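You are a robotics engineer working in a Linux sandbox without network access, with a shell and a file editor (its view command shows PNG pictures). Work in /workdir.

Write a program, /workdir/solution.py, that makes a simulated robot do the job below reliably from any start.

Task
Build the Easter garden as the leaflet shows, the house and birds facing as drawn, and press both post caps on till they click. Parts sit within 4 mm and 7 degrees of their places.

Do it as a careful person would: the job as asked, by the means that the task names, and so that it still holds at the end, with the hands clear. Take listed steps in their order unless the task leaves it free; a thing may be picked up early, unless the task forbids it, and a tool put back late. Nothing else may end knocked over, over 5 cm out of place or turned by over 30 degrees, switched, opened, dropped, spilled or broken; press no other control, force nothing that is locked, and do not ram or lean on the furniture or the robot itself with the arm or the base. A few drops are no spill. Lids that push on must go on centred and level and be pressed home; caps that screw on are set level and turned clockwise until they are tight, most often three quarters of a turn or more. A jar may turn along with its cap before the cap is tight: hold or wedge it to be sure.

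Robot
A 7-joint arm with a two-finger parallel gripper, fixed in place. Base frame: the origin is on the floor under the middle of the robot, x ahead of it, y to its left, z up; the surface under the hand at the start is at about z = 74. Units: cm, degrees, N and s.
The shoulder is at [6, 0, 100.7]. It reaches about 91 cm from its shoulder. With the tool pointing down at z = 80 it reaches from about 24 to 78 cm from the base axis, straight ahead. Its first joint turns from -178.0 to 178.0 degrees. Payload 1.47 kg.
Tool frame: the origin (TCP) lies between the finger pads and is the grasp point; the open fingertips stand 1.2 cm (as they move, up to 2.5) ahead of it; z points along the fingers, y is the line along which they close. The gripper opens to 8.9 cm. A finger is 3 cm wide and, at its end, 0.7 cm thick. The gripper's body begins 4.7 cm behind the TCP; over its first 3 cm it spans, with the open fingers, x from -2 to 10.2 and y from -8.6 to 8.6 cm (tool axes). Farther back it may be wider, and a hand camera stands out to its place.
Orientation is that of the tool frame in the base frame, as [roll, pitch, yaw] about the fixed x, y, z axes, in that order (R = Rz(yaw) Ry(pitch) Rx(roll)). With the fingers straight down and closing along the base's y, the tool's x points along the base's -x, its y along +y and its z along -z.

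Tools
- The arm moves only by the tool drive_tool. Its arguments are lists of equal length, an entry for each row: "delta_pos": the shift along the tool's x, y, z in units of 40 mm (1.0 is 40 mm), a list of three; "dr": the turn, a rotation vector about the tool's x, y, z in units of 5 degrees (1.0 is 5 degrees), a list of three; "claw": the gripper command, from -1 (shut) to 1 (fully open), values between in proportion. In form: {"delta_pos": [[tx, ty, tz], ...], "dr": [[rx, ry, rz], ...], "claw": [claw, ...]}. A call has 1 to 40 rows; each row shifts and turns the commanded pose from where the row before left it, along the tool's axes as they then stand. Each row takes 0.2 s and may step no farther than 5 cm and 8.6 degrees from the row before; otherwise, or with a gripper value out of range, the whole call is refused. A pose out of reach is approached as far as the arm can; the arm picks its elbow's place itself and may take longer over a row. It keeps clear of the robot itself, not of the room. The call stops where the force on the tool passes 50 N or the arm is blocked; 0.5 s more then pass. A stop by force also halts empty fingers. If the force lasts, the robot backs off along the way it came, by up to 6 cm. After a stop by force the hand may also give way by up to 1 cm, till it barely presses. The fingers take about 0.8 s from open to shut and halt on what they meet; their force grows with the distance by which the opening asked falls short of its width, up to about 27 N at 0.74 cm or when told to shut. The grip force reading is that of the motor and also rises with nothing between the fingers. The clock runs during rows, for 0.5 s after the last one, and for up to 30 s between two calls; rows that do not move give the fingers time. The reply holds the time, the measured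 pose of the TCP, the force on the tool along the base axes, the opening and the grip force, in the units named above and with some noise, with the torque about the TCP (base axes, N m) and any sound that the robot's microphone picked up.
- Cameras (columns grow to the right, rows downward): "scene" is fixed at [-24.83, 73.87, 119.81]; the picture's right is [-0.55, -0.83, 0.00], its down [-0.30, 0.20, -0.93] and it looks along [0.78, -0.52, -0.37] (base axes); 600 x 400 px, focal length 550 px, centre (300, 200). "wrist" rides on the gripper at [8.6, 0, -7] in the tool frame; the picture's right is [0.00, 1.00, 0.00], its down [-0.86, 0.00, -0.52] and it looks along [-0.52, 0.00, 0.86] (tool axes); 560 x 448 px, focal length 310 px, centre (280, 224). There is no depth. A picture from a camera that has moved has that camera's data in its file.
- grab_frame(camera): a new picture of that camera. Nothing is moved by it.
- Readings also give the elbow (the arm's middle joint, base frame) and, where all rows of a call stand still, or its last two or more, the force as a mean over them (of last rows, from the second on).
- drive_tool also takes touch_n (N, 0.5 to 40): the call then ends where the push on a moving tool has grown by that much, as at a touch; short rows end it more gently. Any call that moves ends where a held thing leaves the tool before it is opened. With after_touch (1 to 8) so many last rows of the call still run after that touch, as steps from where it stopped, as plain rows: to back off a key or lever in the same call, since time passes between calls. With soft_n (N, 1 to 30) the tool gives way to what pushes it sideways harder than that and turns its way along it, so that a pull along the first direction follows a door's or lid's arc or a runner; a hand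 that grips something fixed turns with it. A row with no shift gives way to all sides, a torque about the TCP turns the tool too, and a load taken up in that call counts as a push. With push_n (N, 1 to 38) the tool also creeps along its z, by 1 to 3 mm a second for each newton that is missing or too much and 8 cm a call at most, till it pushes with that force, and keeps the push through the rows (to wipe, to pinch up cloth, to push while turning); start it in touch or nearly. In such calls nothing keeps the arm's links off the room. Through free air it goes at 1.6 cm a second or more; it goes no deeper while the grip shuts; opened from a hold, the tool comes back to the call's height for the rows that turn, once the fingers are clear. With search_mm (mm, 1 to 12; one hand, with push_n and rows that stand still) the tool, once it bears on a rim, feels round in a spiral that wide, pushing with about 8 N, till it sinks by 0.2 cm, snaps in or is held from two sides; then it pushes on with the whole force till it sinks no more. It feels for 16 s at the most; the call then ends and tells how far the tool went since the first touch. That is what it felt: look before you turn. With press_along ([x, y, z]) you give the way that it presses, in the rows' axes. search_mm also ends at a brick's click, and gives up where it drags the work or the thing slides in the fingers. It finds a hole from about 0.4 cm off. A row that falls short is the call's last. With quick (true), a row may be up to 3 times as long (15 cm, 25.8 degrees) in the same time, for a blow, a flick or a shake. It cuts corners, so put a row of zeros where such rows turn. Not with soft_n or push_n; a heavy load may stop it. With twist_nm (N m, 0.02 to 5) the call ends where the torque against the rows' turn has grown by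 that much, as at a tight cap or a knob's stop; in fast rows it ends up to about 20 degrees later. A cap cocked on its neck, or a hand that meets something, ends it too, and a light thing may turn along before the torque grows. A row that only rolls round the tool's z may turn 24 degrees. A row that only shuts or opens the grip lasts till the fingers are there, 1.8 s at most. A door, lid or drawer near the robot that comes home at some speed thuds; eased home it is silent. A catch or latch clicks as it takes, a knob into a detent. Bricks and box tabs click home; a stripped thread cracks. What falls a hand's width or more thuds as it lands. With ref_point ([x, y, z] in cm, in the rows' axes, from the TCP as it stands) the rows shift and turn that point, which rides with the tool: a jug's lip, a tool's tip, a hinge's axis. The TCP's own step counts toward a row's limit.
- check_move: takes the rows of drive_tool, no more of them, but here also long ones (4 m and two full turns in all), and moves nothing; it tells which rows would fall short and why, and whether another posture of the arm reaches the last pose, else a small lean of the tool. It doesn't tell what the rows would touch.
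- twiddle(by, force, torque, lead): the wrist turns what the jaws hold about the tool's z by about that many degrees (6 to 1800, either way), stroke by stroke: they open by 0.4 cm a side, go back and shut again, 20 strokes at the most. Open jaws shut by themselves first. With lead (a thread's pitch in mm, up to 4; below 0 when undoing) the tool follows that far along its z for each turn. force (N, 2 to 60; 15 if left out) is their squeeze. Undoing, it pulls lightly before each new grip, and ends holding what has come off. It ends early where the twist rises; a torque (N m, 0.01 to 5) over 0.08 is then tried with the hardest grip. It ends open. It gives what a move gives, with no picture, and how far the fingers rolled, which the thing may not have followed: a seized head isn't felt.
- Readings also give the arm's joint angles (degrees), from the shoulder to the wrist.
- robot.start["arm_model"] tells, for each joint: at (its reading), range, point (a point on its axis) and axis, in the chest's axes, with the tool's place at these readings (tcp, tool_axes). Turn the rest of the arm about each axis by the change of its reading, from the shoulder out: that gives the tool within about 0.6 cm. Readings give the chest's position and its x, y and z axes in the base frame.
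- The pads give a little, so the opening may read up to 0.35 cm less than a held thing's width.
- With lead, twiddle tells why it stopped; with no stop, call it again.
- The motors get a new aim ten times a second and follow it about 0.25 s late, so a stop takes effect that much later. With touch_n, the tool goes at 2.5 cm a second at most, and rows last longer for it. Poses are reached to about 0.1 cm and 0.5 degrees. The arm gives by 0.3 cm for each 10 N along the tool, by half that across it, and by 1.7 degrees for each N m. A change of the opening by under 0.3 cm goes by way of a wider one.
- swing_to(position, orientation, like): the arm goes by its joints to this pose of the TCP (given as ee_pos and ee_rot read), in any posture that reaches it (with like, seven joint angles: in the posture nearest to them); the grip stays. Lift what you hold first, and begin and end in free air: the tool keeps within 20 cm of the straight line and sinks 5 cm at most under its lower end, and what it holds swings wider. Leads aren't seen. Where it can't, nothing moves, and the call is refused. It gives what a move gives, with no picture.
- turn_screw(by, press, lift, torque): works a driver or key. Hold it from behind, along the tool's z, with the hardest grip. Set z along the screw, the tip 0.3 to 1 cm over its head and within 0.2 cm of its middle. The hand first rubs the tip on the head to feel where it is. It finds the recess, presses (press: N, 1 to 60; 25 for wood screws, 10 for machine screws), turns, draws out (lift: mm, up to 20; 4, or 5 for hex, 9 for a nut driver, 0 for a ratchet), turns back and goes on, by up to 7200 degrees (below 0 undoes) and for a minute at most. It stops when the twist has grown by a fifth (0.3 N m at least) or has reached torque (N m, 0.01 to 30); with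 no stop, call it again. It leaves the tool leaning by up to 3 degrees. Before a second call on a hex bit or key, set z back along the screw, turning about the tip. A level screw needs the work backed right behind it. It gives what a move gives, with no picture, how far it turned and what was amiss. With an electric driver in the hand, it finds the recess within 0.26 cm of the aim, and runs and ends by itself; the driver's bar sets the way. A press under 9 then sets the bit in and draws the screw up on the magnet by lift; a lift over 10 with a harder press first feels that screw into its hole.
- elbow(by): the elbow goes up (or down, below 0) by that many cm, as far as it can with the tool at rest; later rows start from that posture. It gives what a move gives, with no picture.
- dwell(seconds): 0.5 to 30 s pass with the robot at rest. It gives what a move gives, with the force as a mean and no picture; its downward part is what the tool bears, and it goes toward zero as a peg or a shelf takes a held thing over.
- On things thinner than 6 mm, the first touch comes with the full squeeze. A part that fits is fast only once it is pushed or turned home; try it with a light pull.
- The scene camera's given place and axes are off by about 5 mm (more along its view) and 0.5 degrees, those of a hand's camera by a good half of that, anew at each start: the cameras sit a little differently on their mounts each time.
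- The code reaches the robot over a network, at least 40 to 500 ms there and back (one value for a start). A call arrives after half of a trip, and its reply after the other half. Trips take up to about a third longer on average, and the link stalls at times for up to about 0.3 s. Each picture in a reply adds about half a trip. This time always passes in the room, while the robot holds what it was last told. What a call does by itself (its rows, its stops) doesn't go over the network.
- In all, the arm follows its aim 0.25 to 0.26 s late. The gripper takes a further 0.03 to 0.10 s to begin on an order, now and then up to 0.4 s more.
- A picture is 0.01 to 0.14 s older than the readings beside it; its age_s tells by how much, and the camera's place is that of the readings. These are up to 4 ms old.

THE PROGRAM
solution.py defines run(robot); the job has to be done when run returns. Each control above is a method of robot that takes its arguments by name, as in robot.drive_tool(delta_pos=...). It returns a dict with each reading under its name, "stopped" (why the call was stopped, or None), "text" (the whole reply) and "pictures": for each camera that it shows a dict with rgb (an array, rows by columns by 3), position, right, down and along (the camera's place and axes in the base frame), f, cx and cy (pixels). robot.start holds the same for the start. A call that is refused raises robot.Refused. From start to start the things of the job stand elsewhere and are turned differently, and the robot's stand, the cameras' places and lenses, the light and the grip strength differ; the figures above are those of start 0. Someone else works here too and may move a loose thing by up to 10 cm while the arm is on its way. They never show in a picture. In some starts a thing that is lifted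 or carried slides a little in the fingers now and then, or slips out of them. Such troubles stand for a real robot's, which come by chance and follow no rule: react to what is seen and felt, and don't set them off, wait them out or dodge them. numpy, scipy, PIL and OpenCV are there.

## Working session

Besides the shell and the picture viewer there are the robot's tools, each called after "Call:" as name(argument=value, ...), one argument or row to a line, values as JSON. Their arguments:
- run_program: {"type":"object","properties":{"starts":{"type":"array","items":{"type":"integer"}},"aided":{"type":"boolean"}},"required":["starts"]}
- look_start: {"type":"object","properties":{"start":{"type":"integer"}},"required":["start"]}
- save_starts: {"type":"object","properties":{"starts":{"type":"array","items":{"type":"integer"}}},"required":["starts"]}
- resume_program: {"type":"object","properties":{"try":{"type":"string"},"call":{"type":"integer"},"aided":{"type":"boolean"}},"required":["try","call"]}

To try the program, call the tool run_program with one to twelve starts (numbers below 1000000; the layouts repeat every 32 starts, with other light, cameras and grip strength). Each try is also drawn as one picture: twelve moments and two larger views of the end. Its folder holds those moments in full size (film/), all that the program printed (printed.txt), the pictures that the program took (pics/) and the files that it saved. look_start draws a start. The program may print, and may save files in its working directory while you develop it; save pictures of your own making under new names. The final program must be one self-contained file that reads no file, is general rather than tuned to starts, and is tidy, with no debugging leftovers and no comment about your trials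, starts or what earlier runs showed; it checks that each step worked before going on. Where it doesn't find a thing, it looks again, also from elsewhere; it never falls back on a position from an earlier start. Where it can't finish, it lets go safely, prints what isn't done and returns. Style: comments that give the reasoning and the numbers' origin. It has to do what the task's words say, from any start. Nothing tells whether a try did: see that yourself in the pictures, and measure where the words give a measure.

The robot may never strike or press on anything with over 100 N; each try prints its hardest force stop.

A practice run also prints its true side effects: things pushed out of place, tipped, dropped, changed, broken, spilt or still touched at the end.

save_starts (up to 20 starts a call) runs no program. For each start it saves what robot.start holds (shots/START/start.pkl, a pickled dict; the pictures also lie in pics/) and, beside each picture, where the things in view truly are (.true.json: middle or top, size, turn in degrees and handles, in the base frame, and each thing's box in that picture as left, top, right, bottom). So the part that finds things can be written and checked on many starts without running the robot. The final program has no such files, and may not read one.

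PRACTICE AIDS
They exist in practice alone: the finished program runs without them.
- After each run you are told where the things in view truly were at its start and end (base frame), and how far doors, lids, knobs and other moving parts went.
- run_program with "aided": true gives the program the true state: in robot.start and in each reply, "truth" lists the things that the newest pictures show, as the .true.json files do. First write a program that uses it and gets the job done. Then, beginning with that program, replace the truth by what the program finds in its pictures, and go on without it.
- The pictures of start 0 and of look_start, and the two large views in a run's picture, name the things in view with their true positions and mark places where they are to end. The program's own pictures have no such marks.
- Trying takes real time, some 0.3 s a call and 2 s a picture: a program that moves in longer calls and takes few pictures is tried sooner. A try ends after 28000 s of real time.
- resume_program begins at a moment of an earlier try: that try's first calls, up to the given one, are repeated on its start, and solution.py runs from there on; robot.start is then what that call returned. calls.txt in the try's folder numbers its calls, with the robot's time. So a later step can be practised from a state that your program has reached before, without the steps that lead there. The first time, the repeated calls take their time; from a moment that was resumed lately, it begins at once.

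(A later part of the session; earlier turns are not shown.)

```bash
cd /workdir; cat src/c_kin.py src/d_vision.py
```

```text
# ---------------------------------------------------------------------------------------------
# The arm's geometry
# ---------------------------------------------------------------------------------------------

class Kinematics:
    """Forward and inverse kinematics from the arm's own model, for many postures at once."""

    LIMIT_MARGIN = 10.0  # degrees kept free at each joint stop, for the short straight moves

    def __init__(self, start):
        model = start["arm_model"]
        chest = pose(start["chest position"], np.array(start["chest axes"], float).T)
        self.at = np.array(model["at"], float)
        self.low, self.high = (np.array(model["range"], float) + [self.LIMIT_MARGIN, -self.LIMIT_MARGIN]).T
        self.points = apply(chest, model["point"])
        self.axes = unit(model["axis"]) @ chest[:3, :3].T
        self.tool = pose(start["ee_pos"], Rotation.from_euler("xyz", start["ee_rot"], degrees=True).as_matrix())
        self.shoulder = self.points[1]
        self.skews = np.array([np.cross(np.eye(3), a) for a in self.axes])

    def forward(self, q):
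        """The tool's poses, and a point on each joint's axis and that axis."""
        q = np.radians(np.atleast_2d(q) - self.at)
        R, p = np.tile(np.eye(3), (len(q), 1, 1)), np.zeros((len(q), 3))
        points, axes = np.empty((2, len(q), 7, 3))
        for j, K in enumerate(self.skews):
            points[:, j], axes[:, j] = R @ self.points[j] + p, R @ self.axes[j]
            R = R @ (np.eye(3) + np.sin(q[:, j, None, None]) * K + (1 - np.cos(q[:, j, None, None])) * (K @ K))
            p = points[:, j] - R @ self.points[j]
        T = np.tile(np.eye(4), (len(q), 1, 1))
        T[:, :3, :3], T[:, :3, 3] = R @ self.tool[:3, :3], R @ self.tool[:3, 3] + p
        return T, points, axes

    def inverse(self, goals, seeds=None):
        """Postures for tool poses, and whether each is reached.

        Without seeds the search starts with the elbow up and keeps it there as far as the joint
        stops allow; with seeds it stays as near to them as it can, as the arm itself does.
        """
        goals = np.reshape(goals, (-1, 4, 4))
        if seeds is None:
            wrist = goals[:, :3, 3] - 15 * goals[:, :3, 2] - self.shoulder
            q = np.tile([0.0, 10, 0, 110, 0, 70, 0], (len(goals), 1))
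            q[:, 0] = np.degrees(np.arctan2(wrist[:, 1], wrist[:, 0]))
            now = self.forward(q)[0]
            x = (now[:, :3, :3].transpose(0, 2, 1) @ goals[:, :3, :2])
            q[:, 6] = np.degrees(np.arctan2(x[:, 1, 0] - x[:, 0, 1], x[:, 0, 0] + x[:, 1, 1]))
            low, high, rounds = self.low, self.high, 45
        else:
            q = np.array(np.broadcast_to(seeds, (len(goals), 7)), float)
            low, high, rounds = self.low - 0.6 * self.LIMIT_MARGIN, self.high + 0.6 * self.LIMIT_MARGIN, 15
        lever = 20.0  # cm that count as much as a radian
        for k in range(rounds + 1):
            q = np.clip(q, low, high)
            T, points, axes = self.forward(q)
            twist = Rotation.from_matrix(goals[:, :3, :3] @ T[:, :3, :3].transpose(0, 2, 1)).as_rotvec()
            error = np.c_[goals[:, :3, 3] - T[:, :3, 3], lever * twist]
            if k == rounds:
                return q, np.linalg.norm(error, axis=1) < 0.15
            J = np.concatenate([np.cross(axes, T[:, None, :3, 3] - points), lever * axes], 2)
            pull = np.zeros_like(q)
            if seeds is None and k < rounds - 12:
                pull[:, 2], pull[:, 4] = -0.3 * np.radians(q[:, 2]), -0.08 * np.radians(q[:, 4])
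            free = np.ones_like(q)
            for _ in range(2):  # a joint that would pass its stop is left out, and the rest make up for it
                Jf, pf = J * free[:, :, None], pull * free
                rest = error - (pf[:, :, None] * Jf).sum(1)
                step = pf + (Jf @ np.linalg.solve(Jf.transpose(0, 2, 1) @ Jf + 0.5 * np.eye(6), rest[:, :, None]))[..., 0]
                free = free * ~(((q <= low) & (step < 0)) | ((q >= high) & (step > 0)))
            q = q + np.degrees(step) / np.maximum(1, np.abs(step).max(1, keepdims=True) / 0.35)


# ---------------------------------------------------------------------------------------------
# Pictures, and fitting a model's outline to the edges in them
# ---------------------------------------------------------------------------------------------

def camera_pose(picture):
    axes = np.array([picture["right"], picture["down"], picture["along"]]).T
    return pose(picture["position"], Rotation.from_matrix(axes).as_matrix())


class View:
    """A picture and its camera. `mount` is the camera's error on its mount, shared by all its views."""

    def __init__(self, picture, mount, tool=None, gap=None):
        self.given, self.mount, self.tool, self.gap = camera_pose(picture), mount, tool, gap
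        self.f, self.centre = picture["f"], np.array([picture["cx"], picture["cy"]]) - 0.5
        self.rgb = np.ascontiguousarray(picture["rgb"], np.uint8)
        self.size = np.array(self.rgb.shape[1::-1])
        self.mask_fingers()

    @property
    def T(self):
        return self.given @ self.mount

    def mask_fingers(self):
        fingers = np.zeros(self.rgb.shape[:2], np.uint8)
        for corners in finger_blocks(self.gap) if self.tool is not None else ():
            cv2.fillConvexPoly(fingers, cv2.convexHull(self.pixels(apply(self.tool, corners)).round().astype(np.int32)), 1)
        self.clear = cv2.dilate(fingers, np.ones((7, 7), np.uint8)) == 0

    def pixels(self, points):
        seen = apply(inv(self.T), points)
        return seen[..., :2] / np.maximum(seen[..., 2:], 0.5) * self.f + self.centre

    def rays(self, pixels):
        return unit(np.c_[(pixels - self.centre) / self.f, np.ones(len(pixels))]) @ self.T[:3, :3].T

    def on_level(self, pixels, z):
        """Where the pixels' rays meet a level plane."""
        rays, origin = self.rays(pixels), self.T[:3, 3]
        return origin + rays * ((z - origin[2]) / np.minimum(rays[:, 2], -1e-3))[:, None]

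    def shows(self, pixels, border=4):
        """Whether the pixels lie in the picture and beside the fingers."""
        at = np.clip(np.round(pixels), 0, self.size - 1).astype(int)
        return ((at >= border) & (at < self.size - border)).all(-1) & self.clear[at[..., 1], at[..., 0]]


def hidden(things, origin, points, slack=0.05):
    """Which points one of the things (pairs of a model and a pose) hides from the origin."""
    reach, rays = np.linalg.norm(points - origin, axis=1), unit(points - origin)
    covered = np.zeros(len(points), bool)
    for model, T in things:
        to = apply(T, model.middle) - origin
        near = np.nonzero(to @ to - (rays @ to) ** 2 < model.radius ** 2)[0]
        if len(near):
            covered[near] |= cast(model.bulk, apply(inv(T), origin), rays[near] @ T[:3, :3])[0] < reach[near] - slack
    return covered


def outline(model, T, view, others=(), spacing=2.5):
    """Points of the model where the picture should show an edge, and that edge's normals in the picture."""
    origin = apply(inv(T), view.T[:3, 3])
    facing = (model.sides * (origin - model.edges[:, :1])).sum(-1) > 0
    crease = facing.all(1) & model.sharp
    chosen = (facing[:, 0] != facing[:, 1]) | crease
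    edges, crease = model.edges[chosen], crease[chosen]
    along = np.diff(view.pixels(apply(T, edges)), axis=1)[:, 0]
    length = np.linalg.norm(along, axis=1)
    count = np.where(length < 0.5, 0, np.clip(length / spacing, 1, 60)).astype(int)
    edge = np.repeat(np.arange(len(edges)), count)
    share = (np.arange(len(edge)) - (np.cumsum(count) - count)[edge] + 0.5) / count[edge]
    points = edges[edge, 0] + share[:, None] * (edges[edge, 1] - edges[edge, 0])
    pixels = view.pixels(apply(T, points))
    keep = view.shows(pixels)
    keep[keep] = ~hidden([(model, T), *others], view.T[:3, 3], apply(T, points[keep]))
    points, pixels, edge = points[keep], pixels[keep], edge[keep]
    normals = unit(along[edge])[:, ::-1] * [1, -1]
    left, right = (cast(model.solids, origin, view.rays(pixels + side * normals) @ T[:3, :3])[1] for side in (1.2, -1.2))
    keep = (model.paints[left] != model.paints[right]) | (crease[edge] & (left == right) & (left >= 0))
    return points[keep], normals[keep]


def nearest_edges(view, pixels, normals, reach):
    """How far along its normal from each pixel an edge lies, and how plain it is (0 to 1)."""
    t = np.arange(-reach - 1, reach + 1.01, 0.25)
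    line = pixels[:, None] + t[:, None] * normals[:, None]
    image, across = view.rgb.astype(np.float32), normals[:, None, ::-1] * [1, -1]
    profile = sum(cv2.remap(image, np.float32(line + side * across), None, cv2.INTER_CUBIC) for side in (-1, 0, 1)) / 3
    slope, t = np.linalg.norm(profile[:, 4:] - profile[:, :-4], axis=2), t[3:-3]
    before, middle, after = slope[:, :-2], slope[:, 1:-1], slope[:, 2:]
    merit = ((middle >= before) & (middle > after)) * np.minimum(middle, 40) * np.exp(-0.5 * (t / (0.6 * reach)) ** 2)
    best = np.arange(len(merit)), merit.argmax(1)
    a, b, c = before[best], middle[best], after[best]
    found = merit[best] > 0
    # The grain makes slopes of about 4 levels a pixel; from 19 on an edge counts in full.
    return t[best[1]] + found * 0.125 * (a - c) / np.minimum(a - 2 * b + c, -1e-6), found * np.clip((b - 4) / 15, 0, 1)


def match(model, T, views, reach, others=()):
    """For each view: the outline's points and normals, the pixels of the edges found, and their weights."""
    matches = []
    for view in views:
        points, normals = outline(model, T, view, others)
        if len(points):
            pixels = view.pixels(apply(T, points))
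            offset, weight = nearest_edges(view, pixels, normals, reach)
            matches.append((view, points, normals, pixels + offset[:, None] * normals, weight))
    return matches


def misses(T, view, points, normals, pixels):
    return ((view.pixels(apply(T, points)) - pixels) * normals).sum(1)


def near(T0, about, shift, degrees, axes=np.eye(3)):
    """A prior: the pose is T0, give or take so much along and about each of the axes (columns)."""
    spread = np.r_[np.broadcast_to(shift, 3), np.radians(np.broadcast_to(degrees, 3))]
    return lambda T: (difference(T, T0, about).reshape(2, 3) @ axes).ravel() / spread


def fit(model, T, views, prior, reaches=(4, 2.5, 1.5), others=()):
    """The pose near T whose outline lies on the pictures' edges, and the share of the outline that does."""
    noise = 1.0  # px; neighbouring samples err together, so each counts less than its own scatter says
    for reach in reaches:
        matches = match(model, T, views, reach, others)
        for _ in range(4):
            about = apply(T, model.middle)
            errors = [prior(T)]
            slopes = [np.array([prior(nudged(T, 1e-4 * step, about)) - errors[0] for step in np.eye(6)]).T / 1e-4]
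            for view, points, normals, pixels, weight in matches:
                miss, world = misses(T, view, points, normals, pixels), apply(T, points)
                seen = apply(inv(view.T), world)
                pull = np.c_[normals, -(normals * seen[:, :2]).sum(1) / seen[:, 2]] * (view.f / seen[:, 2:]) @ view.T[:3, :3].T
                weight = np.sqrt(weight / (1 + (miss / (reach / 4)) ** 2)) / noise
                errors.append(weight * miss)
                slopes.append(weight[:, None] * np.c_[pull, np.cross(world - about, pull)])
            J = np.vstack(slopes)
            T = nudged(T, -np.linalg.solve(J.T @ J + np.eye(6), J.T @ np.concatenate(errors)), about)
    on_edge = [np.minimum(1, 2 * m[4]) * (np.abs(misses(T, *m[:4])) < 0.9) for m in matches]
    return T, np.concatenate(on_edge).mean() if matches else 0.0


def calibrate(plate, views, others=()):
    """Corrects the views' mount in place, and gives the plate's pose and how well it fits.

    The plate lies level; seen from several sides, its holes tell its place from the camera's error.
    """
    mount, level = views[0].mount, np.eye(6)[[0, 1, 2, 5]]
    spread = np.r_[0.3, 0.3, 0.5, np.radians([0.3] * 3)]  # the mount's error, as the robot's sheet gives it

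    def errors(x):
        mount[:] = nudged(np.eye(4), x[:6], np.zeros(3))
        T = nudged(plate, x[6:] @ level, plate[:3, 3])
        return np.concatenate([misses(T, *m[:4]) * np.sqrt(m[4]) for m in matches] + [x[:6] / spread])

    for reach in (8, 5, 3, 2, 1.5):
        matches = match(PLATE, plate, views, reach, others)
        x = np.r_[difference(mount, np.eye(4), np.zeros(3)), np.zeros(4)]
        x = least_squares(errors, x, loss="cauchy", f_scale=reach / 5, x_scale=np.r_[spread, 0.3, 0.3, 0.3, 0.01], max_nfev=15).x
        errors(x)
        plate = nudged(plate, x[6:] @ level, plate[:3, 3])
    for view in views:
        view.mask_fingers()
    return plate, np.concatenate([np.abs(misses(plate, *m[:4])) < 0.9 for m in matches]).mean()
```

```bash
cd /workdir; cat src/e_find.py src/e_world.py
```

```text
# ---------------------------------------------------------------------------------------------
# Finding things by their paint
# ---------------------------------------------------------------------------------------------

TABLE_Z = 74.0  # from the robot's sheet; the plate's fit gives the exact height


def green_patches(view):
    """The picture's green patches, largest first, as outlines at the height of the plate's top."""
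    hue, saturation, value = cv2.split(cv2.cvtColor(cv2.blur(view.rgb, (3, 3)), cv2.COLOR_RGB2HSV))
    green = ((hue > 38) & (hue < 78) & (saturation > 45) & (value > 35)).astype(np.uint8)
    contours, _ = cv2.findContours(cv2.morphologyEx(green, cv2.MORPH_OPEN, np.ones((3, 3))), cv2.RETR_EXTERNAL, cv2.CHAIN_APPROX_NONE)
    return [view.on_level(c[:, 0], TABLE_Z + MAT_THICKNESS + PLATE_TOP)[:, :2]
            for c in sorted(contours, key=cv2.contourArea, reverse=True)[:4] if cv2.contourArea(c) > 150]


def plate_in(view):
    """The plate's rough pose, if the picture shows all of it."""
    for patch in green_patches(view):
        corners = cv2.boxPoints(cv2.minAreaRect(patch.astype(np.float32)))
        short, long = sorted(np.diff(corners[:3], axis=0), key=np.linalg.norm)
        if abs(np.linalg.norm(long) - 28) < 2.5 and abs(np.linalg.norm(short) - 15) < 2.5:
            poses = [pose((*corners.mean(0), TABLE_Z + MAT_THICKNESS), turn(UP, np.degrees(np.arctan2(long[1], long[0])) + half))
                     for half in (0, 180)]
            # The outline fits either way round; the holes tell the back from the front.
            fits = [fit(PLATE, T, [view], near(T, PLATE.middle, 1, (0.1, 0.1, 3)), (8, 5, 3, 2)) for T in poses]
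            T, support = max(fits, key=lambda f: f[1])
            if support > 0.6:
                return T
    return None


# Hue (degrees) and saturation, the scatter along and across the saturation's direction, and the
# brightness as a multiple of the mat's with the scatter of its logarithm. The mat is taken as grey.
PAINTS = {
    "mat": (0, 0.0, 0.05, 0.04, 0.95, 0.40), "table": (35, 0.37, 0.06, 0.015, 2.3, 0.40),
    "wood": (35, 0.43, 0.06, 0.02, 2.2, 0.40), "green": (109, 0.53, 0.10, 0.025, 2.1, 0.40),
    "hole": (110, 0.40, 0.35, 0.30, 0.6, 0.60), "white": (44, 0.07, 0.05, 0.03, 2.9, 0.28),
    "cream": (42, 0.27, 0.04, 0.012, 2.6, 0.28), "brown": (25, 0.40, 0.08, 0.05, 0.8, 0.30),
    "yellow": (45, 0.74, 0.09, 0.04, 2.5, 0.30), "orange": (22, 0.68, 0.11, 0.04, 1.9, 0.40),
    "red": (3, 0.68, 0.10, 0.025, 2.1, 0.35), "pink": (344, 0.38, 0.05, 0.03, 2.6, 0.30),
    "purple": (273, 0.40, 0.06, 0.035, 1.9, 0.35), "blue": (210, 0.50, 0.08, 0.035, 2.3, 0.35),
    "teal": (182, 0.52, 0.12, 0.05, 1.7, 0.35), "stem": (118, 0.41, 0.08, 0.04, 1.25, 0.35),
    "black": (40, 0.25, 0.25, 0.10, 0.6, 0.50), "glare": (37, 0.27, 0.06, 0.02, 3.8, 0.15),
}
ANY_PAINT = -2.5  # log density of a colour that nothing explains, on the scale of Evidence.likeness
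SURE = 3.0  # no pixel counts for more than this, for or against


class Evidence:
    """How much better each pixel of a view suits a paint than what is known to be there."""

    def __init__(self, view, world, skip=()):
        self.view, self.cache = view, {}
        expected, blocked = self.sketch(world, skip)
        self.open = view.clear & ~blocked
        rgb = view.rgb / world.tint.astype(np.float32)
        hue, saturation, self.value = cv2.split(cv2.cvtColor(rgb, cv2.COLOR_RGB2HSV))
        self.chroma = cv2.polarToCart(saturation, hue, angleInDegrees=True)
        # Dark pixels are grainy, and a clipped channel bends the hue.
        self.doubt = (1.5 / (self.value + 5)) ** 2 + np.float32(0.05 ** 2) * (view.rgb.max(2) > 248)
        levels = [self.value[::4, ::4][(expected == k)[::4, ::4] & self.open[::4, ::4]] / paint[4]
                  for k, paint in enumerate(PAINTS.values())]
        self.brightness = np.log((self.value + 1) / np.float32(np.median(np.concatenate(levels + [[55.0]]))))
        self.known = np.full(expected.shape, ANY_PAINT, np.float32)
        for k, paint in enumerate(PAINTS):
            # Beyond the table (255) lie the grey floor and the robot's stand; the table may shine.
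            also = {"mat": 255, "white": 255, "glare": list(PAINTS).index("table")}.get(paint, k)
            where = (expected == k) | (expected == also)
            where = cv2.dilate(where.astype(np.uint8), np.ones((5, 5), np.uint8)) > 0
            self.known[where] = np.maximum(self.known[where], self.likeness(paint, where))

    def sketch(self, world, skip):
        """The paint that each pixel should show, by its index, and where the leaflet fills the picture."""
        view, index = self.view, list(PAINTS).index
        rows, columns = np.mgrid[1.5:view.size[1]:4, 1.5:view.size[0]:4]
        pixels = np.c_[columns.ravel(), rows.ravel()]
        x, y, _ = apply(inv(world.kit), view.on_level(pixels, world.kit[2, 3])).T
        ground = np.where((abs(x) < 39) & (y > -7) & (y < 26), index("mat"), np.where(y > TABLE_FRONT, index("table"), 255))
        leaflet = np.zeros(len(pixels), bool)
        if world.leaflet.T is not None:
            leaflet = hidden([(LEAFLET, world.leaflet.T)], view.T[:3, 3], view.T[:3, 3] + 300 * view.rays(pixels))
        expected, blocked = (cv2.resize(a.astype(np.uint8).reshape(rows.shape), tuple(view.size), interpolation=cv2.INTER_NEAREST)
                             for a in (ground, leaflet))
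        for model, T in world.shapes(world.mat, world.leaflet, *skip):
            eye = apply(inv(T), view.T[:3, 3])
            for solid in model.bulk + [s for s in model.solids if s.mark and s.middle @ eye > 0 or s.paint == "hole"]:
                points = apply(T, solid.points)
                if apply(inv(view.T), points)[:, 2].min() > 1:
                    cv2.fillConvexPoly(expected, cv2.convexHull(view.pixels(points).round().astype(np.int32)), index(solid.paint))
        return expected, cv2.dilate(blocked, np.ones((9, 9), np.uint8)) > 0

    def likeness(self, paint, where=...):
        """The log density of the pixels' colours under a paint, with long tails for glints and shadows."""
        hue, saturation, along, across, level, spread = PAINTS[paint]
        c, s = float(np.cos(np.radians(hue))), float(np.sin(np.radians(hue)))
        a, b = self.chroma[0][where], self.chroma[1][where]
        along, across = along ** 2 + self.doubt[where], across ** 2 + self.doubt[where]
        off = (a * c + b * s - saturation) ** 2 / along + (b * c - a * s) ** 2 / across
        shade = ((self.brightness[where] - float(np.log(level))) / spread) ** 2
        return -4 * np.log1p(off / 6) - 2.5 * np.log1p(shade / 4) - 0.5 * np.log(along * across * spread ** 2) - 4.5

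    def of(self, paint):
        if paint not in self.cache:
            self.cache[paint] = np.clip(self.likeness(paint) - self.known, -SURE, SURE) * self.open
        return self.cache[paint]


def spot(model, evidences, world, centre=None, within=np.inf):
    """Places where several views show the paint of the model's main solid in about its size, best first."""
    size = -model.core.distance(model.core.middle[None])[0]
    places, maps = [], []
    for evidence in evidences:
        view = evidence.view
        width = max(3, int(1.6 * max(size, 0.5) * view.f / max(view.T[2, 3] - world.kit[2, 3], 12))) | 1
        inner, outer = (cv2.blur(evidence.of(model.core.paint), (k * width, k * width)) for k in (1, 5))
        maps.append(inner - np.maximum(outer, 0))
        smooth = cv2.GaussianBlur(inner, (0, 0), width / 3)
        rows, columns = np.nonzero((inner > 0.3) & (smooth >= cv2.dilate(smooth, np.ones((width, width), np.uint8))))
        best = np.argsort(-maps[-1][rows, columns])[:25]
        places += [view.on_level(np.c_[columns[best], rows[best]], world.kit[2, 3] + z) for z in np.arange(0, 8, 0.7)]
    places = np.vstack(places)
    x, y, _ = apply(inv(world.kit), places).T
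    above = places[:, 2] - world.ground.at(places)
    keep = (abs(x) < 62) & (y > TABLE_FRONT - 3) & (y < 48) & (above > size - 0.6) & (above < model.core.middle[2] + 2.5)
    if centre is not None:
        keep &= np.linalg.norm(places - centre, axis=1) < within
    places, total, count = places[keep], -0.03 * abs(above[keep] - size), 0.5  # in doubt, it lies on the ground
    for evidence, merit in zip(evidences, maps):
        pixels = evidence.view.pixels(places)
        columns, rows = np.clip(pixels.round(), 0, evidence.view.size - 1).astype(int).T
        seen = evidence.view.shows(pixels) & evidence.open[rows, columns]
        total, count = total + seen * np.maximum(merit[rows, columns], -1.5), count + seen
    merit, chosen = total / count ** 0.75, []
    for k in np.argsort(-merit):
        if merit[k] > 0.2 and all(np.linalg.norm(places[k] - other) > 1 + 1.5 * size for other in chosen):
            chosen.append(places[k])
    return chosen[:4]


def search_poses(model, place, evidences, world, rng):
    """Poses with the model's main solid near the place that cover its paints well, best first.

    Random turns each climb on their own, so that poses which look alike all stay in the race.
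    """
    sides, points, solids, areas = model.aspects
    points, corners = points - np.float32(model.core.middle), np.float32(model.corners - model.core.middle)
    paints, paint_of = np.unique(model.paints[:-1], return_inverse=True)
    maps = [np.array([cv2.copyMakeBorder(cv2.blur(e.of(p), (3, 3)), 1, 1, 1, 1, cv2.BORDER_CONSTANT) for p in paints]) for e in evidences]

    def clearance(R, p):
        outer = corners @ np.float32(R.transpose(0, 2, 1)) + np.float32(p[:, None])
        return (outer[..., 2] - world.ground.at(outer)).min(1)

    def merits(R, p):
        total = -0.5 * areas.mean() * np.minimum(clearance(R, p) ** 2, 1)
        for evidence, stack in zip(evidences, maps):
            view = evidence.view
            axes, eye = view.T[:3, :3], view.T[:3, 3]
            side = (((eye - p)[:, None] @ R)[:, 0] @ sides.T).argmax(1)
            seen = points[side] @ np.float32(R.transpose(0, 2, 1) @ axes) + np.float32((p - eye) @ axes)[:, None]
            at = np.clip(seen[..., :2] / seen[..., 2:] * view.f + np.float32(view.centre + 1.5), 0, view.size + 1).astype(np.int32)
            total += areas[side] * stack[paint_of[solids[side]], at[..., 1], at[..., 0]].mean(1)
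        return total

    R = Rotation.random(1500, rng).as_matrix()
    R[:120] = [turn(UP, 3 * k) for k in range(120)]
    p = place + rng.normal(0, 0.15, (len(R), 3))
    sight = unit(sum(unit(e.view.T[:3, 3] - place) for e in evidences) + 0.3 * UP)
    p[::2] -= np.outer(clearance(R[::2], p[::2]) / sight[2], sight)  # half of them start on the ground
    merit = merits(R, p)
    for kept, degrees, shift in [(200, 14, 0.35)] * 3 + [(90, 9, 0.2)] * 5 + [(40, 5, 0.1)] * 8:
        best = np.argsort(-merit)[:kept]
        R, p, merit = R[best], p[best], merit[best]
        for turning, shifting in ((1, 0.3), (0, 1), (0.6, 0.6)):
            R1 = Rotation.from_rotvec(rng.normal(0, turning * np.radians(degrees), (kept, 3))).as_matrix() @ R
            p1 = p + rng.normal(0, shifting * shift, (kept, 3))
            merit1 = merits(R1, p1)
            better = merit1 > merit
            R[better], p[better], merit[better] = R1[better], p1[better], merit1[better]
    return [pose(p[k] - R[k] @ model.core.middle, R[k]) for k in np.argsort(-merit)]


def paint_merit(model, T, evidences, others=()):
    """The evidence summed over all that the views should show of the model, and that area (both in cm^2)."""
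    total = area = 0.0
    for evidence in evidences:
        view = evidence.view
        eye, corners = view.T[:3, 3], view.pixels(apply(T, model.corners))
        low, high = np.maximum(corners.min(0) - 2, 0).astype(int), np.minimum(corners.max(0) + 3, view.size).astype(int)
        if (high <= low).any():
            continue
        scale = np.linalg.norm(apply(T, model.middle) - eye) / view.f
        step = max(1, int(0.035 * model.radius / scale))
        rows, columns = np.mgrid[low[1] // step * step:high[1]:step, low[0] // step * step:high[0]:step].reshape(2, -1)
        rays = view.rays(np.c_[columns, rows])
        depth, solid = cast(model.solids, apply(inv(T), eye), rays @ T[:3, :3])
        seen = (solid >= 0) & evidence.open[rows, columns]
        seen[seen] = ~hidden(others, eye, eye + rays[seen] * depth[seen, None], 0.3)
        for k in np.unique(solid[seen]):
            here = seen & (solid == k)
            total += evidence.of(model.paints[k])[rows[here], columns[here]].sum() * (step * scale) ** 2
        area += seen.sum() * (step * scale) ** 2
    return total, area


def differ(model, T, other):
    """How far two poses of a model are apart (cm, degrees), leaving out turns that change nothing."""
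    turned = angle(T[:3, 2], other[:3, 2]) if model.round else min(turn_size((T @ S)[:3, :3], other[:3, :3]) for S in model.symmetries)
    return np.linalg.norm(apply(T, model.middle) - apply(other, model.middle)), turned


class Sighting:
    """A pose fitted to some views, and how well their edges and paints bear it out."""

    def __init__(self, model, T, evidences, others, prior=None, reaches=(4, 2.5, 1.5)):
        prior = prior or near(T, model.middle, 0.5, 15)
        self.T, self.support = fit(model, T, [e.view for e in evidences], prior, reaches, others)
        paint, self.area = paint_merit(model, self.T, evidences, others)
        self.paint = paint / max(self.area, 1e-6)
        self.merit = paint + SURE * self.support * self.area

    @property
    def holds(self):
        return self.support > 0.45 and self.paint > 0.3


def recognise(model, place, evidences, world, others, rng):
    """The best sighting of a model near a place."""
    evidences_there = [e for e in evidences if e.view.shows(e.view.pixels(place), -20)] or evidences
    guesses = []
    for T in search_poses(model, place, evidences_there, world, rng):
        if len(guesses) < 4 and all(differ(model, T, guess)[1] > 25 for guess in guesses):
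            guesses.append(T)
    return plumbed(model, max((Sighting(model, T, evidences, others) for T in guesses), key=lambda s: s.merit), evidences, others)


def refine(model, best, evidences, others):
    """A beak, a door or a peg is too small to steer the search, so this tries the poses that differ only in those."""
    def turned(R):
        return best.T @ pose(model.core.middle) @ pose(R=R) @ pose(-model.core.middle)

    tumbled = [turned(R) for R in Rotation.create_group("O").as_matrix() if R[2, 2] < 0.5]
    tumbled.sort(key=lambda T: -paint_merit(model, T, evidences, others)[0])
    best = max([best] + [Sighting(model, T, evidences, others) for T in tumbled[:4]], key=lambda s: s.merit)
    spun = [] if model.round else [turned(turn(UP, a)) for a in np.arange(22.5, 360 / len(model.symmetries) - 1, 22.5)]
    best = max([best] + [Sighting(model, T, evidences, others) for T in spun], key=lambda s: s.merit)
    return plumbed(model, Sighting(model, best.T, evidences, others, reaches=(2, 1.5, 1.5)), evidences, others)


def plumbed(model, sighting, evidences, others):
    """A part that stands on level ground is plumb, which the pictures of a round one hardly tell."""
    if angle(sighting.T[:3, 2], UP) > 12:
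        return sighting
    R = turn_between(sighting.T[:3, 2], UP) @ sighting.T[:3, :3]
    T = pose(apply(sighting.T, model.middle) - R @ model.middle, R)
    plumb = Sighting(model, T, evidences, others, near(T, model.middle, 0.5, (0.01, 0.01, 15)), (2.5, 1.5))
    return plumb if plumb.merit > sighting.merit - 0.12 * sighting.area else sighting


def find_leaflet(evidences, world, rng):
    """The pose at which the leaflet's face covers what isn't table, and the ground before it is bare."""
    face = [(x, 0.5 + 0.44 * up, 0.9 * up) for x in (-20.3, -14, -7, 0, 7, 14, 20.3) for up in (0.2, 1, 3, 8)]
    bare = [(x, -0.6, 0) for x in np.linspace(-20, 20, 14)] + [(x, y, 0) for x in (-21.8, 21.8, -24, 24) for y in (0, 0.5, 1)]
    points, sign = np.array(face + bare), np.r_[np.ones(len(face)), -np.ones(len(bare))]
    maps = [cv2.blur(np.where(e.known == ANY_PAINT, SURE, e.of("white")) * e.open, (3, 3)) for e in evidences]
    tries = rng.uniform((-25, 22, -25), (25, 45, 25), (6000, 3))
    for spread in (1.5, 1, 0.6, 0.3, 0.15):
        turns = Rotation.from_rotvec(np.outer(np.radians(tries[:, 2]), UP)).as_matrix()
        placed = apply(world.kit, points @ turns.transpose(0, 2, 1) + np.c_[tries[:, :2], np.full(len(tries), -MAT_THICKNESS)][:, None])
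        merit = 0.0
        for evidence, strange in zip(evidences, maps):
            pixels = evidence.view.pixels(placed)
            at = np.clip(pixels.round(), 0, evidence.view.size - 1).astype(int)
            merit = merit + (strange[at[..., 1], at[..., 0]] * evidence.view.shows(pixels)) @ sign
        best = tries[np.argsort(-merit)[:20]]
        tries = np.repeat(best, 40, 0) + rng.normal(0, spread, (800, 3))
    return world.kit @ pose((*best[0, :2], -MAT_THICKNESS), turn(UP, best[0, 2]))


# ---------------------------------------------------------------------------------------------
# What is known about the table
# ---------------------------------------------------------------------------------------------

class Thing:
    """Something on the table. T is None while its place is unknown or it is in the hand."""

    def __init__(self, name, model, T=None, carrier=None):
        self.name, self.model, self.T = name, model, T
        self.carrier = carrier  # the plate or the holders, if it stands in one of their holes
        self.shunned = []  # the tool's poses at grasps that failed


class Seat:
    """A pose for a part on a carrier, how deep the part goes in there, and a cost for choosing it."""

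    def __init__(self, carrier, on_carrier, depth=0.0, cost=0.0):
        self.carrier, self.on_carrier, self.depth, self.cost = carrier, on_carrier, depth, cost

    @property
    def T(self):
        return self.carrier.T @ self.on_carrier


class Relief:
    """The height of everything on the table, on a grid in the kit's frame."""

    CELL = 0.1
    LOW, HIGH = np.array([-70.0, -25.0]), np.array([70.0, 65.0])

    def __init__(self, kit, shapes, floor=-MAT_THICKNESS):
        self.from_base, self.wider = inv(kit), {}
        self.size = ((self.HIGH - self.LOW) / self.CELL).round().astype(int)
        self.heights = np.full(self.size, kit[2, 3] + floor, np.float32)
        for model, T in shapes:
            for solid in model.bulk:
                self.add(solid, self.from_base @ T, kit[2, 3])

    def add(self, solid, T, base):
        cells = (apply(T, solid.points)[:, :2] - self.LOW) / self.CELL
        low, high = np.clip([np.floor(cells.min(0)), np.ceil(cells.max(0)) + 1], 0, self.size).astype(int)
        if (high <= low).any():
            return
        covered = np.zeros(high - low, np.uint8)
        cv2.fillConvexPoly(covered, cv2.convexHull((16 * (cells - low)[:, ::-1]).round().astype(np.int32)), 1, shift=4)
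        i, j = np.array(np.nonzero(covered)) + low[:, None]
        normals = solid.planes[:, :3] @ T[:3, :3].T
        upper = normals[:, 2] > 0.1
        normals, offsets = normals[upper], solid.planes[upper, 3] - normals[upper] @ T[:3, 3]
        top = (-((np.c_[i, j] * self.CELL + self.LOW) @ normals[:, :2].T + offsets) / normals[:, 2]).min(1)
        self.heights[i, j] = np.maximum(self.heights[i, j], top + base)

    def at(self, points, margin=0.0):
        """The greatest height within `margin` of each point."""
        pooled = 5 if margin > 1 else 1  # wide margins make do with a coarser grid
        if margin not in self.wider:
            heights = cv2.dilate(self.heights, np.ones((pooled, pooled), np.uint8))[::pooled, ::pooled]
            width = 2 * round(margin / (pooled * self.CELL)) + 1
            self.wider[margin] = cv2.dilate(heights, cv2.getStructuringElement(cv2.MORPH_ELLIPSE, (width, width)))
        cells = points @ np.float32(self.from_base[:2, :3].T) + np.float32(self.from_base[:2, 3] - self.LOW)
        cells = np.clip(cells / (pooled * self.CELL) + 0.5, 0, np.float32(self.size // pooled - 1)).astype(np.int32)
        return self.wider[margin][cells[..., 0], cells[..., 1]]


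class World:
    """The kit as it comes: posts and pickets in their racks, the rail on its rests, the rest loose."""

    def __init__(self, plate, views):
        kit = plate @ inv(PLATE_AT)
        self.mat, self.holders = Thing("mat", MAT, kit), Thing("holders", HOLDERS, kit)
        self.plate, self.leaflet = Thing("plate", PLATE, plate), Thing("leaflet", LEAFLET)
        self.parts = [Thing(name, model, kit @ pose((*at, z)), self.holders) for name, model, places, z in (
            ("post", POST, RACKED_POSTS, HOLDER_TOP - PEG), ("picket", PICKET, RACKED_PICKETS, HOLDER_TOP - SOCKET),
            ("rail", RAIL, [(0, 0)], RAIL_REST)) for at in places]
        # Large and plain parts come first: once found, they no longer pass for others.
        self.parts += [Thing(name, model) for name, model in (
            ("roof", ROOF), ("house", HOUSE), ("hen", HEN), ("chick", CHICK), ("chick", CHICK), ("egg", EGG),
            ("cap", CAP), ("cap", CAP), *((paint + " tulip", tulip) for paint, tulip in TULIPS.items()))]
        self.ground = Relief(kit, self.shapes(*self.parts))
        # The mat is grey, so its colour in the pictures is the tint of the light and the camera.
        bare = apply(kit, box(np.arange(-37.0, 38), (-5, -3, 3, 24.5), (0,)))
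        seen = np.vstack([view.rgb[tuple(pixels[view.shows(pixels)].astype(int).T[::-1])]
                          for view in views for pixels in [view.pixels(bare)]])
        self.tint = np.median(seen / (seen.mean(1, keepdims=True) + 1e-3), axis=0)

    @property
    def kit(self):
        return self.holders.T

    def things(self, *skip):
        return [t for t in (self.mat, self.holders, self.plate, self.leaflet, *self.parts) if t.T is not None and t not in skip]

    def shapes(self, *skip):
        return [(t.model, t.T) for t in self.things(*skip)]

    def screens(self, *skip):
        """The shapes that can hide something."""
        return self.shapes(self.mat, *skip)

    def relief(self, *skip):
        return Relief(self.kit, self.shapes(*skip))

    def shift(self, carrier, T):
        """Puts the plate or the holders at T, with all that stands in them."""
        change = T @ inv(carrier.T)
        for thing in self.things():
            if carrier in (thing, thing.carrier) or (thing is self.mat and carrier is self.holders):
                thing.T = change @ thing.T
        self.ground = self.relief(self.leaflet, *self.parts)
```

```bash
cd /workdir; cat src/f_arm.py src/g_plan.py
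```

```text
# ---------------------------------------------------------------------------------------------
# Moving the arm
# ---------------------------------------------------------------------------------------------

class Arm:
    """The robot's controls in terms of poses. Rows add to the commanded pose, so that is kept as `aim`."""

    WIDEST = 8.88
    GIVE = np.array([0.015, 0.015, 0.03])  # cm per N across and along the tool

    def __init__(self, robot):
        self.robot, self.kinematics = robot, Kinematics(robot.start)
        self.read(robot.start)
        self.aim, self.asked_gap, self.mount = self.T, self.gap, np.eye(4)
        self.camera = inv(self.T) @ camera_pose(robot.start["pictures"]["wrist"])

    def read(self, reply):
        self.T = pose(reply["ee_pos"], Rotation.from_euler("xyz", reply["ee_rot"], degrees=True).as_matrix())
        self.q, self.force = np.array(reply["joint angles"], float), np.array(reply["force"], float)
        self.gap, self.squeeze = reply["finger_gap"], reply["grasp_force"]
        self.stopped, self.text = reply["stopped"], reply["text"]

    def swing(self, T, q):
        self.read(self.robot.swing_to(position=T[:3, 3].tolist(), like=q.tolist(),
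                                      orientation=Rotation.from_matrix(T[:3, :3]).as_euler("xyz", degrees=True).tolist()))
        self.aim = self.T if self.stopped else T

    def drive(self, shifts, turns, **options):
        """Rows in cm and degrees."""
        claw = float(np.clip(2 * self.asked_gap / self.WIDEST - 1, -1, 1))
        self.read(self.robot.drive_tool(delta_pos=(np.array(shifts) / 4).tolist(), dr=(np.array(turns) / 5).tolist(),
                                        claw=[claw] * len(shifts), **options))
        if self.stopped or "push_n" in options:
            load = self.force @ self.T[:3, :3] * (np.linalg.norm(self.force) > 3)
            self.aim = self.T @ pose(-self.GIVE * load)

    def line(self, T, step=1.5, **options):
        """Goes straight to T in rows of `step` cm (0.2 s each)."""
        move = inv(self.aim) @ T
        twist = Rotation.from_matrix(move[:3, :3]).as_rotvec()
        rows = int(np.clip(np.ceil(max(np.linalg.norm(move[:3, 3]) / step, np.degrees(np.linalg.norm(twist)) / 4)), 1, 40))
        shifts = Rotation.from_rotvec(np.outer(np.arange(rows), -twist / rows)).apply(move[:3, 3] / rows)
        self.aim = T
        self.drive(shifts, [np.degrees(twist) / rows] * rows, **options)

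    def stay(self, rows, **options):
        self.drive(np.zeros((rows, 3)), np.zeros((rows, 3)), **options)

    def set_gap(self, gap):
        self.asked_gap = min(gap, self.WIDEST)
        self.stay(1)

    def look(self):
        """The arm never quite rests, so the tool's pose is taken anew from the picture's."""
        picture = self.robot.grab_frame(camera="wrist")["pictures"]["wrist"]
        self.T = camera_pose(picture) @ inv(self.camera)
        return View(picture, self.mount, self.T, self.gap)

    def looking(self, target, along, distance, top, lift=0.0):
        """The tool's pose for the camera to look at the target, the picture's top toward `top`.

        `lift` (degrees) puts the target above the picture's middle, away from the fingers.
        """
        right = unit(np.cross(along, top))
        axes = np.array([right, np.cross(along, right), along]).T @ turn(X_AXIS, -lift)
        return pose(target - distance * along, axes) @ inv(self.camera)


# ---------------------------------------------------------------------------------------------
# Planning: room for the hand, routes, viewpoints and grasps
# ---------------------------------------------------------------------------------------------

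# Points on a finger and on its knuckle: along the tool's x, outward from the pad, back from the tip.
FINGER = np.array([(x, out, back) for x in np.linspace(-1.5, 1.5, 5)
                   for back, thick in ((0, 0.72), (0.6, 0.9), (1.2, 1.1), (1.9, 1.3), (2.7, 1.4), (3.5, 1.45), (4.3, 1.5))
                   for out in (0, thick)])
KNUCKLE = np.array([(x, out, back) for x in (-1.8, -0.6, 0.6, 1.8)
                    for out, back in ((1, 4.4), (2, 4.4), (2.8, 5.2), (3.6, 6.2), (4.2, 7.4), (4.2, 8.6))])
# Points on the rest of the hand, from the robot's sheet and the scene camera's pictures.
HAND = np.vstack([box((-2.1, 0, 2.1), np.linspace(-5, 5, 7), (-4.7,)),
                  *[box((-half, half), np.linspace(-5, 5, 6), (z,)) for half, z in ((2.6, -7), (3.4, -9.5), (3.9, -12), (3.9, -15))],
                  lathe([(4.5, -18), (4.8, -21), (5, -24), (5, -28)], sides=10),
                  box((-6, -4), (-1.8, 0, 1.8), (-8, -10.3, -12.5)),  # the block on the back of the hand
                  box((7, 9, 11), (-1.6, 0, 1.6), (-6.2, -10)), box((5.5,), (0,), (-10.5,))])  # the camera


def both_sides(points, gaps):
    """Finger points in the tool's frame for each of the gaps."""
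    gaps = np.reshape(gaps, (-1, 1))
    x, y, z = np.broadcast_arrays(points[:, 0], gaps / 2 + points[:, 1], fingertip(gaps) - points[:, 2])
    return np.concatenate([np.stack([x, y, z], -1), np.stack([x, -y, z], -1)], 1)


def carried(tools, points):
    return np.float32(points) @ np.float32(tools[:, :3, :3].transpose(0, 2, 1)) + np.float32(tools[:, None, :3, 3])


def headroom(relief, tools, points, margin):
    """For each tool pose, how high the lowest of the points stays over all that is within `margin` of it."""
    placed = carried(tools, points)
    return (placed[..., 2] - relief.at(placed, margin)).min(1)


def raised(relief, tool, load):
    """The tool's pose, lifted until all the points that ride with it are well clear of everything."""
    return shifted(tool, max(0.0, 2.0 - headroom(relief, tool[None], load, 2.0)[0]) * UP)


def room(relief, tools, gaps):
    """The free width (cm, in steps) beside the fingers at each tool pose; below 0 where the hand doesn't fit."""
    free, gaps = np.full(len(tools), -1.0), np.broadcast_to(gaps, len(tools))
    left = np.nonzero(headroom(relief, tools, HAND, 1.2) > 0.6)[0]
    left = left[headroom(relief, tools[left], both_sides(KNUCKLE, gaps[left]), 0.5) > 0.3]
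    for margin in (0.0, 0.2, 0.4, 0.7):
        left = left[headroom(relief, tools[left], both_sides(FINGER, gaps[left]), margin) > 0.1]
        free[left] = margin
    return free


def cramp(free):
    """The cost of so little room."""
    return np.interp(free, (0, 0.2, 0.4, 0.7), (6, 2.5, 0.8, 0))


def along_tool(tools, distance):
    moved = np.array(tools)
    moved[..., :3, 3] += np.reshape(distance, np.shape(distance) + (1,)) * moved[..., :3, 2]
    return moved


def approach_to(tools):
    """The hand comes straight down by 3 cm, and goes the last 3 cm along the fingers."""
    above = along_tool(tools, -3.0)
    above[..., 2, 3] += 3
    return above


class Router:
    """Postures and swings that keep the arm, the hand and what it holds off everything."""

    def __init__(self, kinematics):
        self.kinematics = kinematics

    def arm_clear(self, relief, q):
        """Whether the wrist and forearm stay off the table's things, and the hand off the robot."""
        tools, joints, _ = self.kinematics.forward(q)
        wrist, elbow, shoulder = joints[:, 5], joints[:, 3], self.kinematics.shoulder
        links = np.stack([wrist, 0.7 * wrist + 0.3 * elbow, 0.4 * wrist + 0.6 * elbow], 1)
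        clear = (links[..., 2] - relief.at(links, 6.0)).min(1) > 6  # these links are up to 6 cm in radius
        hand = np.concatenate([carried(tools, HAND[::3]), wrist[:, None]], 1)
        for a, b, radius in ((shoulder - 30 * UP, shoulder, 12.0), (shoulder, elbow, 12.0), (elbow, links[:, 1], 7.0)):
            a, b = (np.broadcast_to(end, wrist.shape)[:, None] for end in (a, b))
            share = np.clip(((hand - a) * (b - a)).sum(-1) / ((b - a) ** 2).sum(-1), 0, 1)
            clear &= np.linalg.norm(hand - a - share[..., None] * (b - a), axis=-1).min(1) > radius
        return clear

    def postures(self, relief, tools, seeds=None):
        q, reached = self.kinematics.inverse(tools, seeds)
        return q, reached & self.arm_clear(relief, q)

    def in_reach(self, tools):
        """A quick first test: the flange's place lies in the shell that the arm can reach."""
        distance = np.linalg.norm(along_tool(tools, -24.7)[..., :3, 3] - self.kinematics.shoulder, axis=-1)
        return (distance > 17) & (distance < 73)

    def route(self, relief, q0, T0, T1, load, least=0):
        """A pose over T0 and the swings from there to one over T1, or None. `load` holds all points that ride with the tool.

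        A swing goes straight in the joints and may sag, so it is tried ever higher and in more pieces.
        """
        for extra, pieces in itertools.product((0, 3, 7, 12, 20)[least:], (1, 2, 4)):
            ends = [shifted(raised(relief, T, load), extra * UP) for T in (T0, T1)]
            (qa,), start_ok = self.kinematics.inverse(ends[0], q0)
            (qb,), end_ok = self.postures(relief, ends[1])
            if not (start_ok[0] and end_ok[0]):
                continue
            share = np.linspace(0, 1, pieces + 1)[1:-1, None]
            q = qa + share * (qb - qa)
            between = self.kinematics.forward(q)[0]
            between[:, 2, 3] = np.maximum(between[:, 2, 3], max(ends[0][2, 3], ends[1][2, 3]))
            q, reached = self.kinematics.inverse(between, q) if len(q) else (q, np.ones(0, bool))
            q = np.vstack([qa, q, qb])
            path = np.vstack([np.linspace(a, b, 4 + int(np.abs(b - a).max() / 3)) for a, b in zip(q, q[1:])])
            tools = self.kinematics.forward(path)[0]
            level = tools[:, 2, 3].min() > min(ends[0][2, 3], ends[1][2, 3]) - 3
            if reached.all() and level and headroom(relief, tools, load, 1.5).min() > 1.2 and self.arm_clear(relief, path).all():
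                return ends[0], list(zip([*between, ends[1]], q[1:]))
        return None

    def viewpoints(self, arm, relief, screens, points, load, distances, count, slant):
        """Tool poses from which the camera sees the points well, from sides as far apart as may be."""
        target = points.mean(0)
        outward = unit((target - self.kinematics.shoulder) * [1, 1, 0])
        sights = [-UP] + [turn(UP, a) @ outward * np.sin(s) - UP * np.cos(s) for s in np.radians([20, 35, 50]) for a in range(0, 360, 30)]
        tools, along, cost = [], [], []
        for sight, (rank, distance) in itertools.product(sights, enumerate(distances)):
            covered = hidden(screens, target - distance * sight, points, 0.3).mean()
            for a in range(0, 360, 90):
                tools.append(arm.looking(target, sight, distance, turn(UP, a) @ outward, 10))
                along.append(sight)
                cost.append(8 * covered + 1.5 * rank + ((angle(sight, -UP) - slant) / 25) ** 2)
        tools, along, cost = np.array(tools), np.array(along), np.array(cost)
        keep = self.in_reach(tools) & (headroom(relief, tools, load, 2.0) > 2)
        if not keep.any():
            return []
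        tools, along, cost = tools[keep], along[keep], cost[keep]
        q, good = self.postures(relief, tools)
        cost, chosen, last = np.where(good, cost + strain_of(q), np.inf), [], arm.q
        while len(chosen) < count and np.isfinite(cost.min()):
            best = (cost + np.abs(q - last).max(1) / 90).argmin()
            chosen.append(tools[best])
            apart, last = angle(along, along[best]), q[best]
            cost = np.where(apart < 10, np.inf, cost + 8 * np.maximum(0, 1 - apart / 55))
        return chosen


# Where the fingers may close on each part: the point midway between the pads, the closing
# direction (None: any way across the part's axis), the width there, and a cost for lesser holds.
HOLDS = {
    POST: [((0, 0, z), axis, 1.6, cost) for z, cost in ((3.2, 0), (4.0, 0.3)) for axis in (X_AXIS, Y_AXIS)],
    PICKET: [((0, 0, z), axis, width, cost) for z in (4.2, 5.6) for axis, width, cost in ((Y_AXIS, 0.5, 0), (X_AXIS, 1.8, 0.5))],
    RAIL: [((x, 0, z), Y_AXIS, 1.7, abs(x) / 3) for x in (0, -3.4, 3.4) for z in (0.3, 0.5)] + [((0, 0, 0.4), UP, 0.8, 3)],
    CAP: [((0, 0, 0.95), None, 2.02, 0)],
    HOUSE: [((0, 0, z), axis, width, 0) for z in (3.4, 4.6) for axis, width in ((X_AXIS, 4.8), (Y_AXIS, 4.0))],
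    ROOF: [((0, 0, 1.2), Y_AXIS, 4.8, 0), ((0, 0, 0.2), X_AXIS, 6.2, 3)],
    HEN: [((0, 0, 2.75), Y_AXIS, 2.6, 0), ((0.18, 0, 4.6), X_AXIS, 4.88, 3), ((0, 0, 2.75), X_AXIS, 3.98, 3)],
    CHICK: [((0, 0, 2.28), None, 2.9, 0)],
    EGG: [((0, 0, 2.49), None, 2.6, 0)],
    **{tulip: [((0, 0, 6.0), None, 2.15, 0), ((0, 0, 3.2), None, 0.6, 1)] for tulip in TULIPS.values()},
}


class Grasps:
    """Ways to hold a part: the tool's poses in its frame, the fingers' gap when shut and open, and costs."""

    PLAY = 0.4  # cm between each open finger and the part

    def __init__(self, tools, width, opening, cost):
        self.tools, self.width, self.opening, self.cost = map(np.array, (tools, width, opening, cost))

    @classmethod
    def on(cls, model, T):
        """All that suit a part which lies as it does at T."""
        up = T[2, :3]
        found = []
        for centre, axis, width, cost in HOLDS[model]:
            if axis is not None:
                axes = [axis, -axis]
            else:  # a standing part is taken from any side, a lying one with the fingers about level
                level = unit(np.cross(UP, up) + 1e-6 * X_AXIS)
                axes = [turn(UP, a) @ level for a in (np.arange(0, 360, 15) if abs(up[2]) > 0.8 else (0, 20, -20, 180, 160, 200))]
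            for y in (a for a in axes if abs(a @ up) < 0.65):
                down = unit(y * (y @ up) - up)
                for lean, x, depth in itertools.product(np.arange(-70, 71, 10), (-0.9, -0.45, 0, 0.45, 0.9), (0.4, 0.6, 0.9, 1.4, 2.2)):
                    found.append((*centre, *y, *down, lean, x, depth, width, cost))
        found = np.reshape(found, (-1, 14))
        centre, y, down, (lean, x, depth, width, cost) = found[:, :3], found[:, 3:6], found[:, 6:9], found[:, 9:].T
        z = down * np.cos(np.radians(lean))[:, None] + np.cross(y, down) * np.sin(np.radians(lean))[:, None]
        tools = np.tile(np.eye(4), (len(found), 1, 1))
        tools[:, :3, :3] = np.stack([np.cross(y, z), y, z], -1)
        tip = fingertip(width)
        tools[:, :3, 3] = centre - x[:, None] * tools[:, :3, 0] - (tip - depth)[:, None] * z
        seen = (np.float32(model.skin) - np.float32(tools[:, None, :3, 3])) @ np.float32(tools[:, :3, :3])
        ahead, aside = seen[..., 2] - np.float32(tip[:, None]), np.abs(seen[..., 0])
        pinched, passed = ((np.abs(seen[..., 1]) * ((aside < 1.5 + slack) & (ahead < slack))).max(1) for slack in (0.15, 0.4))
        # Nothing wider than the hold may come between the pads, and nothing may reach the palm.
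        fits = (pinched < width / 2 + 0.09) & (np.where(aside < 12, seen[..., 2], 0).min(1) > -3.9)
        opening = np.minimum(2 * (np.maximum(passed, width / 2) + cls.PLAY), Arm.WIDEST)
        cost = cost + 1.2 * x ** 2 + np.interp(depth, (0.4, 0.6, 0.9, 1.4, 2.2), (4, 1.2, 0.3, 0, 0.1))
        return cls(tools[fits], width[fits], opening[fits], cost[fits])

    def costs_at(self, relief, router, T, among, lean_weight):
        """What it costs to have the hand at each grasp with the part at T (inf where it can't be)."""
        cost = np.full(len(self.tools), np.inf)
        tools = T @ self.tools
        lean = angle(tools[:, :3, 2], -UP)
        among = np.nonzero(among & (lean < 72) & router.in_reach(tools))[0]
        free = room(relief, tools[among], self.opening[among])
        for back, gaps in ((0, self.width), (1.5, self.opening), (3, self.opening)):
            among, free = among[free >= 0], free[free >= 0]
            free = np.minimum(free, room(relief, along_tool(tools[among], -back), gaps[among]))
        cost[among[free >= 0]] = (cramp(free) + lean_weight * (lean[among] / 45) ** 2)[free >= 0]
        return cost


class Move:
    """A grasp and the seat to which it takes the part."""

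    def __init__(self, grasps, k, seat, cost):
        self.tool, self.width, self.opening = grasps.tools[k], grasps.width[k], grasps.opening[k]
        self.seat, self.cost = seat, cost


def plan_move(grasps, T, seats, relief, router):
    """The cheapest move of a part from T (None: it is in the hand) to one of the seats, or None."""
    picking = grasps.cost + (0 if T is None else grasps.costs_at(relief, router, T, np.isfinite(grasps.cost), 0.7))
    if not seats or not np.isfinite(picking).any():
        return None
    goals = np.array([seat.T for seat in seats])
    costs = np.array([picking + seat.cost + grasps.costs_at(relief, router, seat.T, np.isfinite(picking), 1.5) for seat in seats])
    order = np.argsort(costs, axis=None)[:np.isfinite(costs).sum()]
    which, ks = np.unravel_index(order, costs.shape)
    # Grasps that differ only in where they meet the pads stand or fall together, so keep the best of each.
    _, first = np.unique(np.c_[which, grasps.tools[ks, :3, :3].reshape(-1, 9).round(2)], axis=0, return_index=True)
    first = np.sort(first)[:900]
    for batch in np.array_split(first, len(first) // 100 + 1) if len(first) else ():
        ends = [goals[which[batch]]] if T is None else [T, goals[which[batch]]]
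        tools = np.vstack([end @ grasps.tools[ks[batch]] for end in ends])
        q, good = router.postures(relief, approach_to(tools))
        q, reached = router.postures(relief, tools, q)
        strain = np.where(good & reached, strain_of(q), np.inf).reshape(len(ends), -1).sum(0)
        total = costs[which[batch], ks[batch]] + strain
        if np.isfinite(total.min()):
            best = batch[total.argmin()]
            return Move(grasps, ks[best], seats[which[best]], total.min())
    return None


def strain_of(q):
    """A cost for postures that are twisted, folded tight or nearly stretched, where small moves go badly."""
    return ((q[:, 2] / 60) ** 2 + 0.3 * (q[:, 4] / 90) ** 2 + 0.3 * (q[:, 6] / 160) ** 4
            + (np.maximum(q[:, 3] - 155, 0) / 10) ** 2 + (np.maximum(45 - q[:, 3], 0) / 15) ** 2)
```

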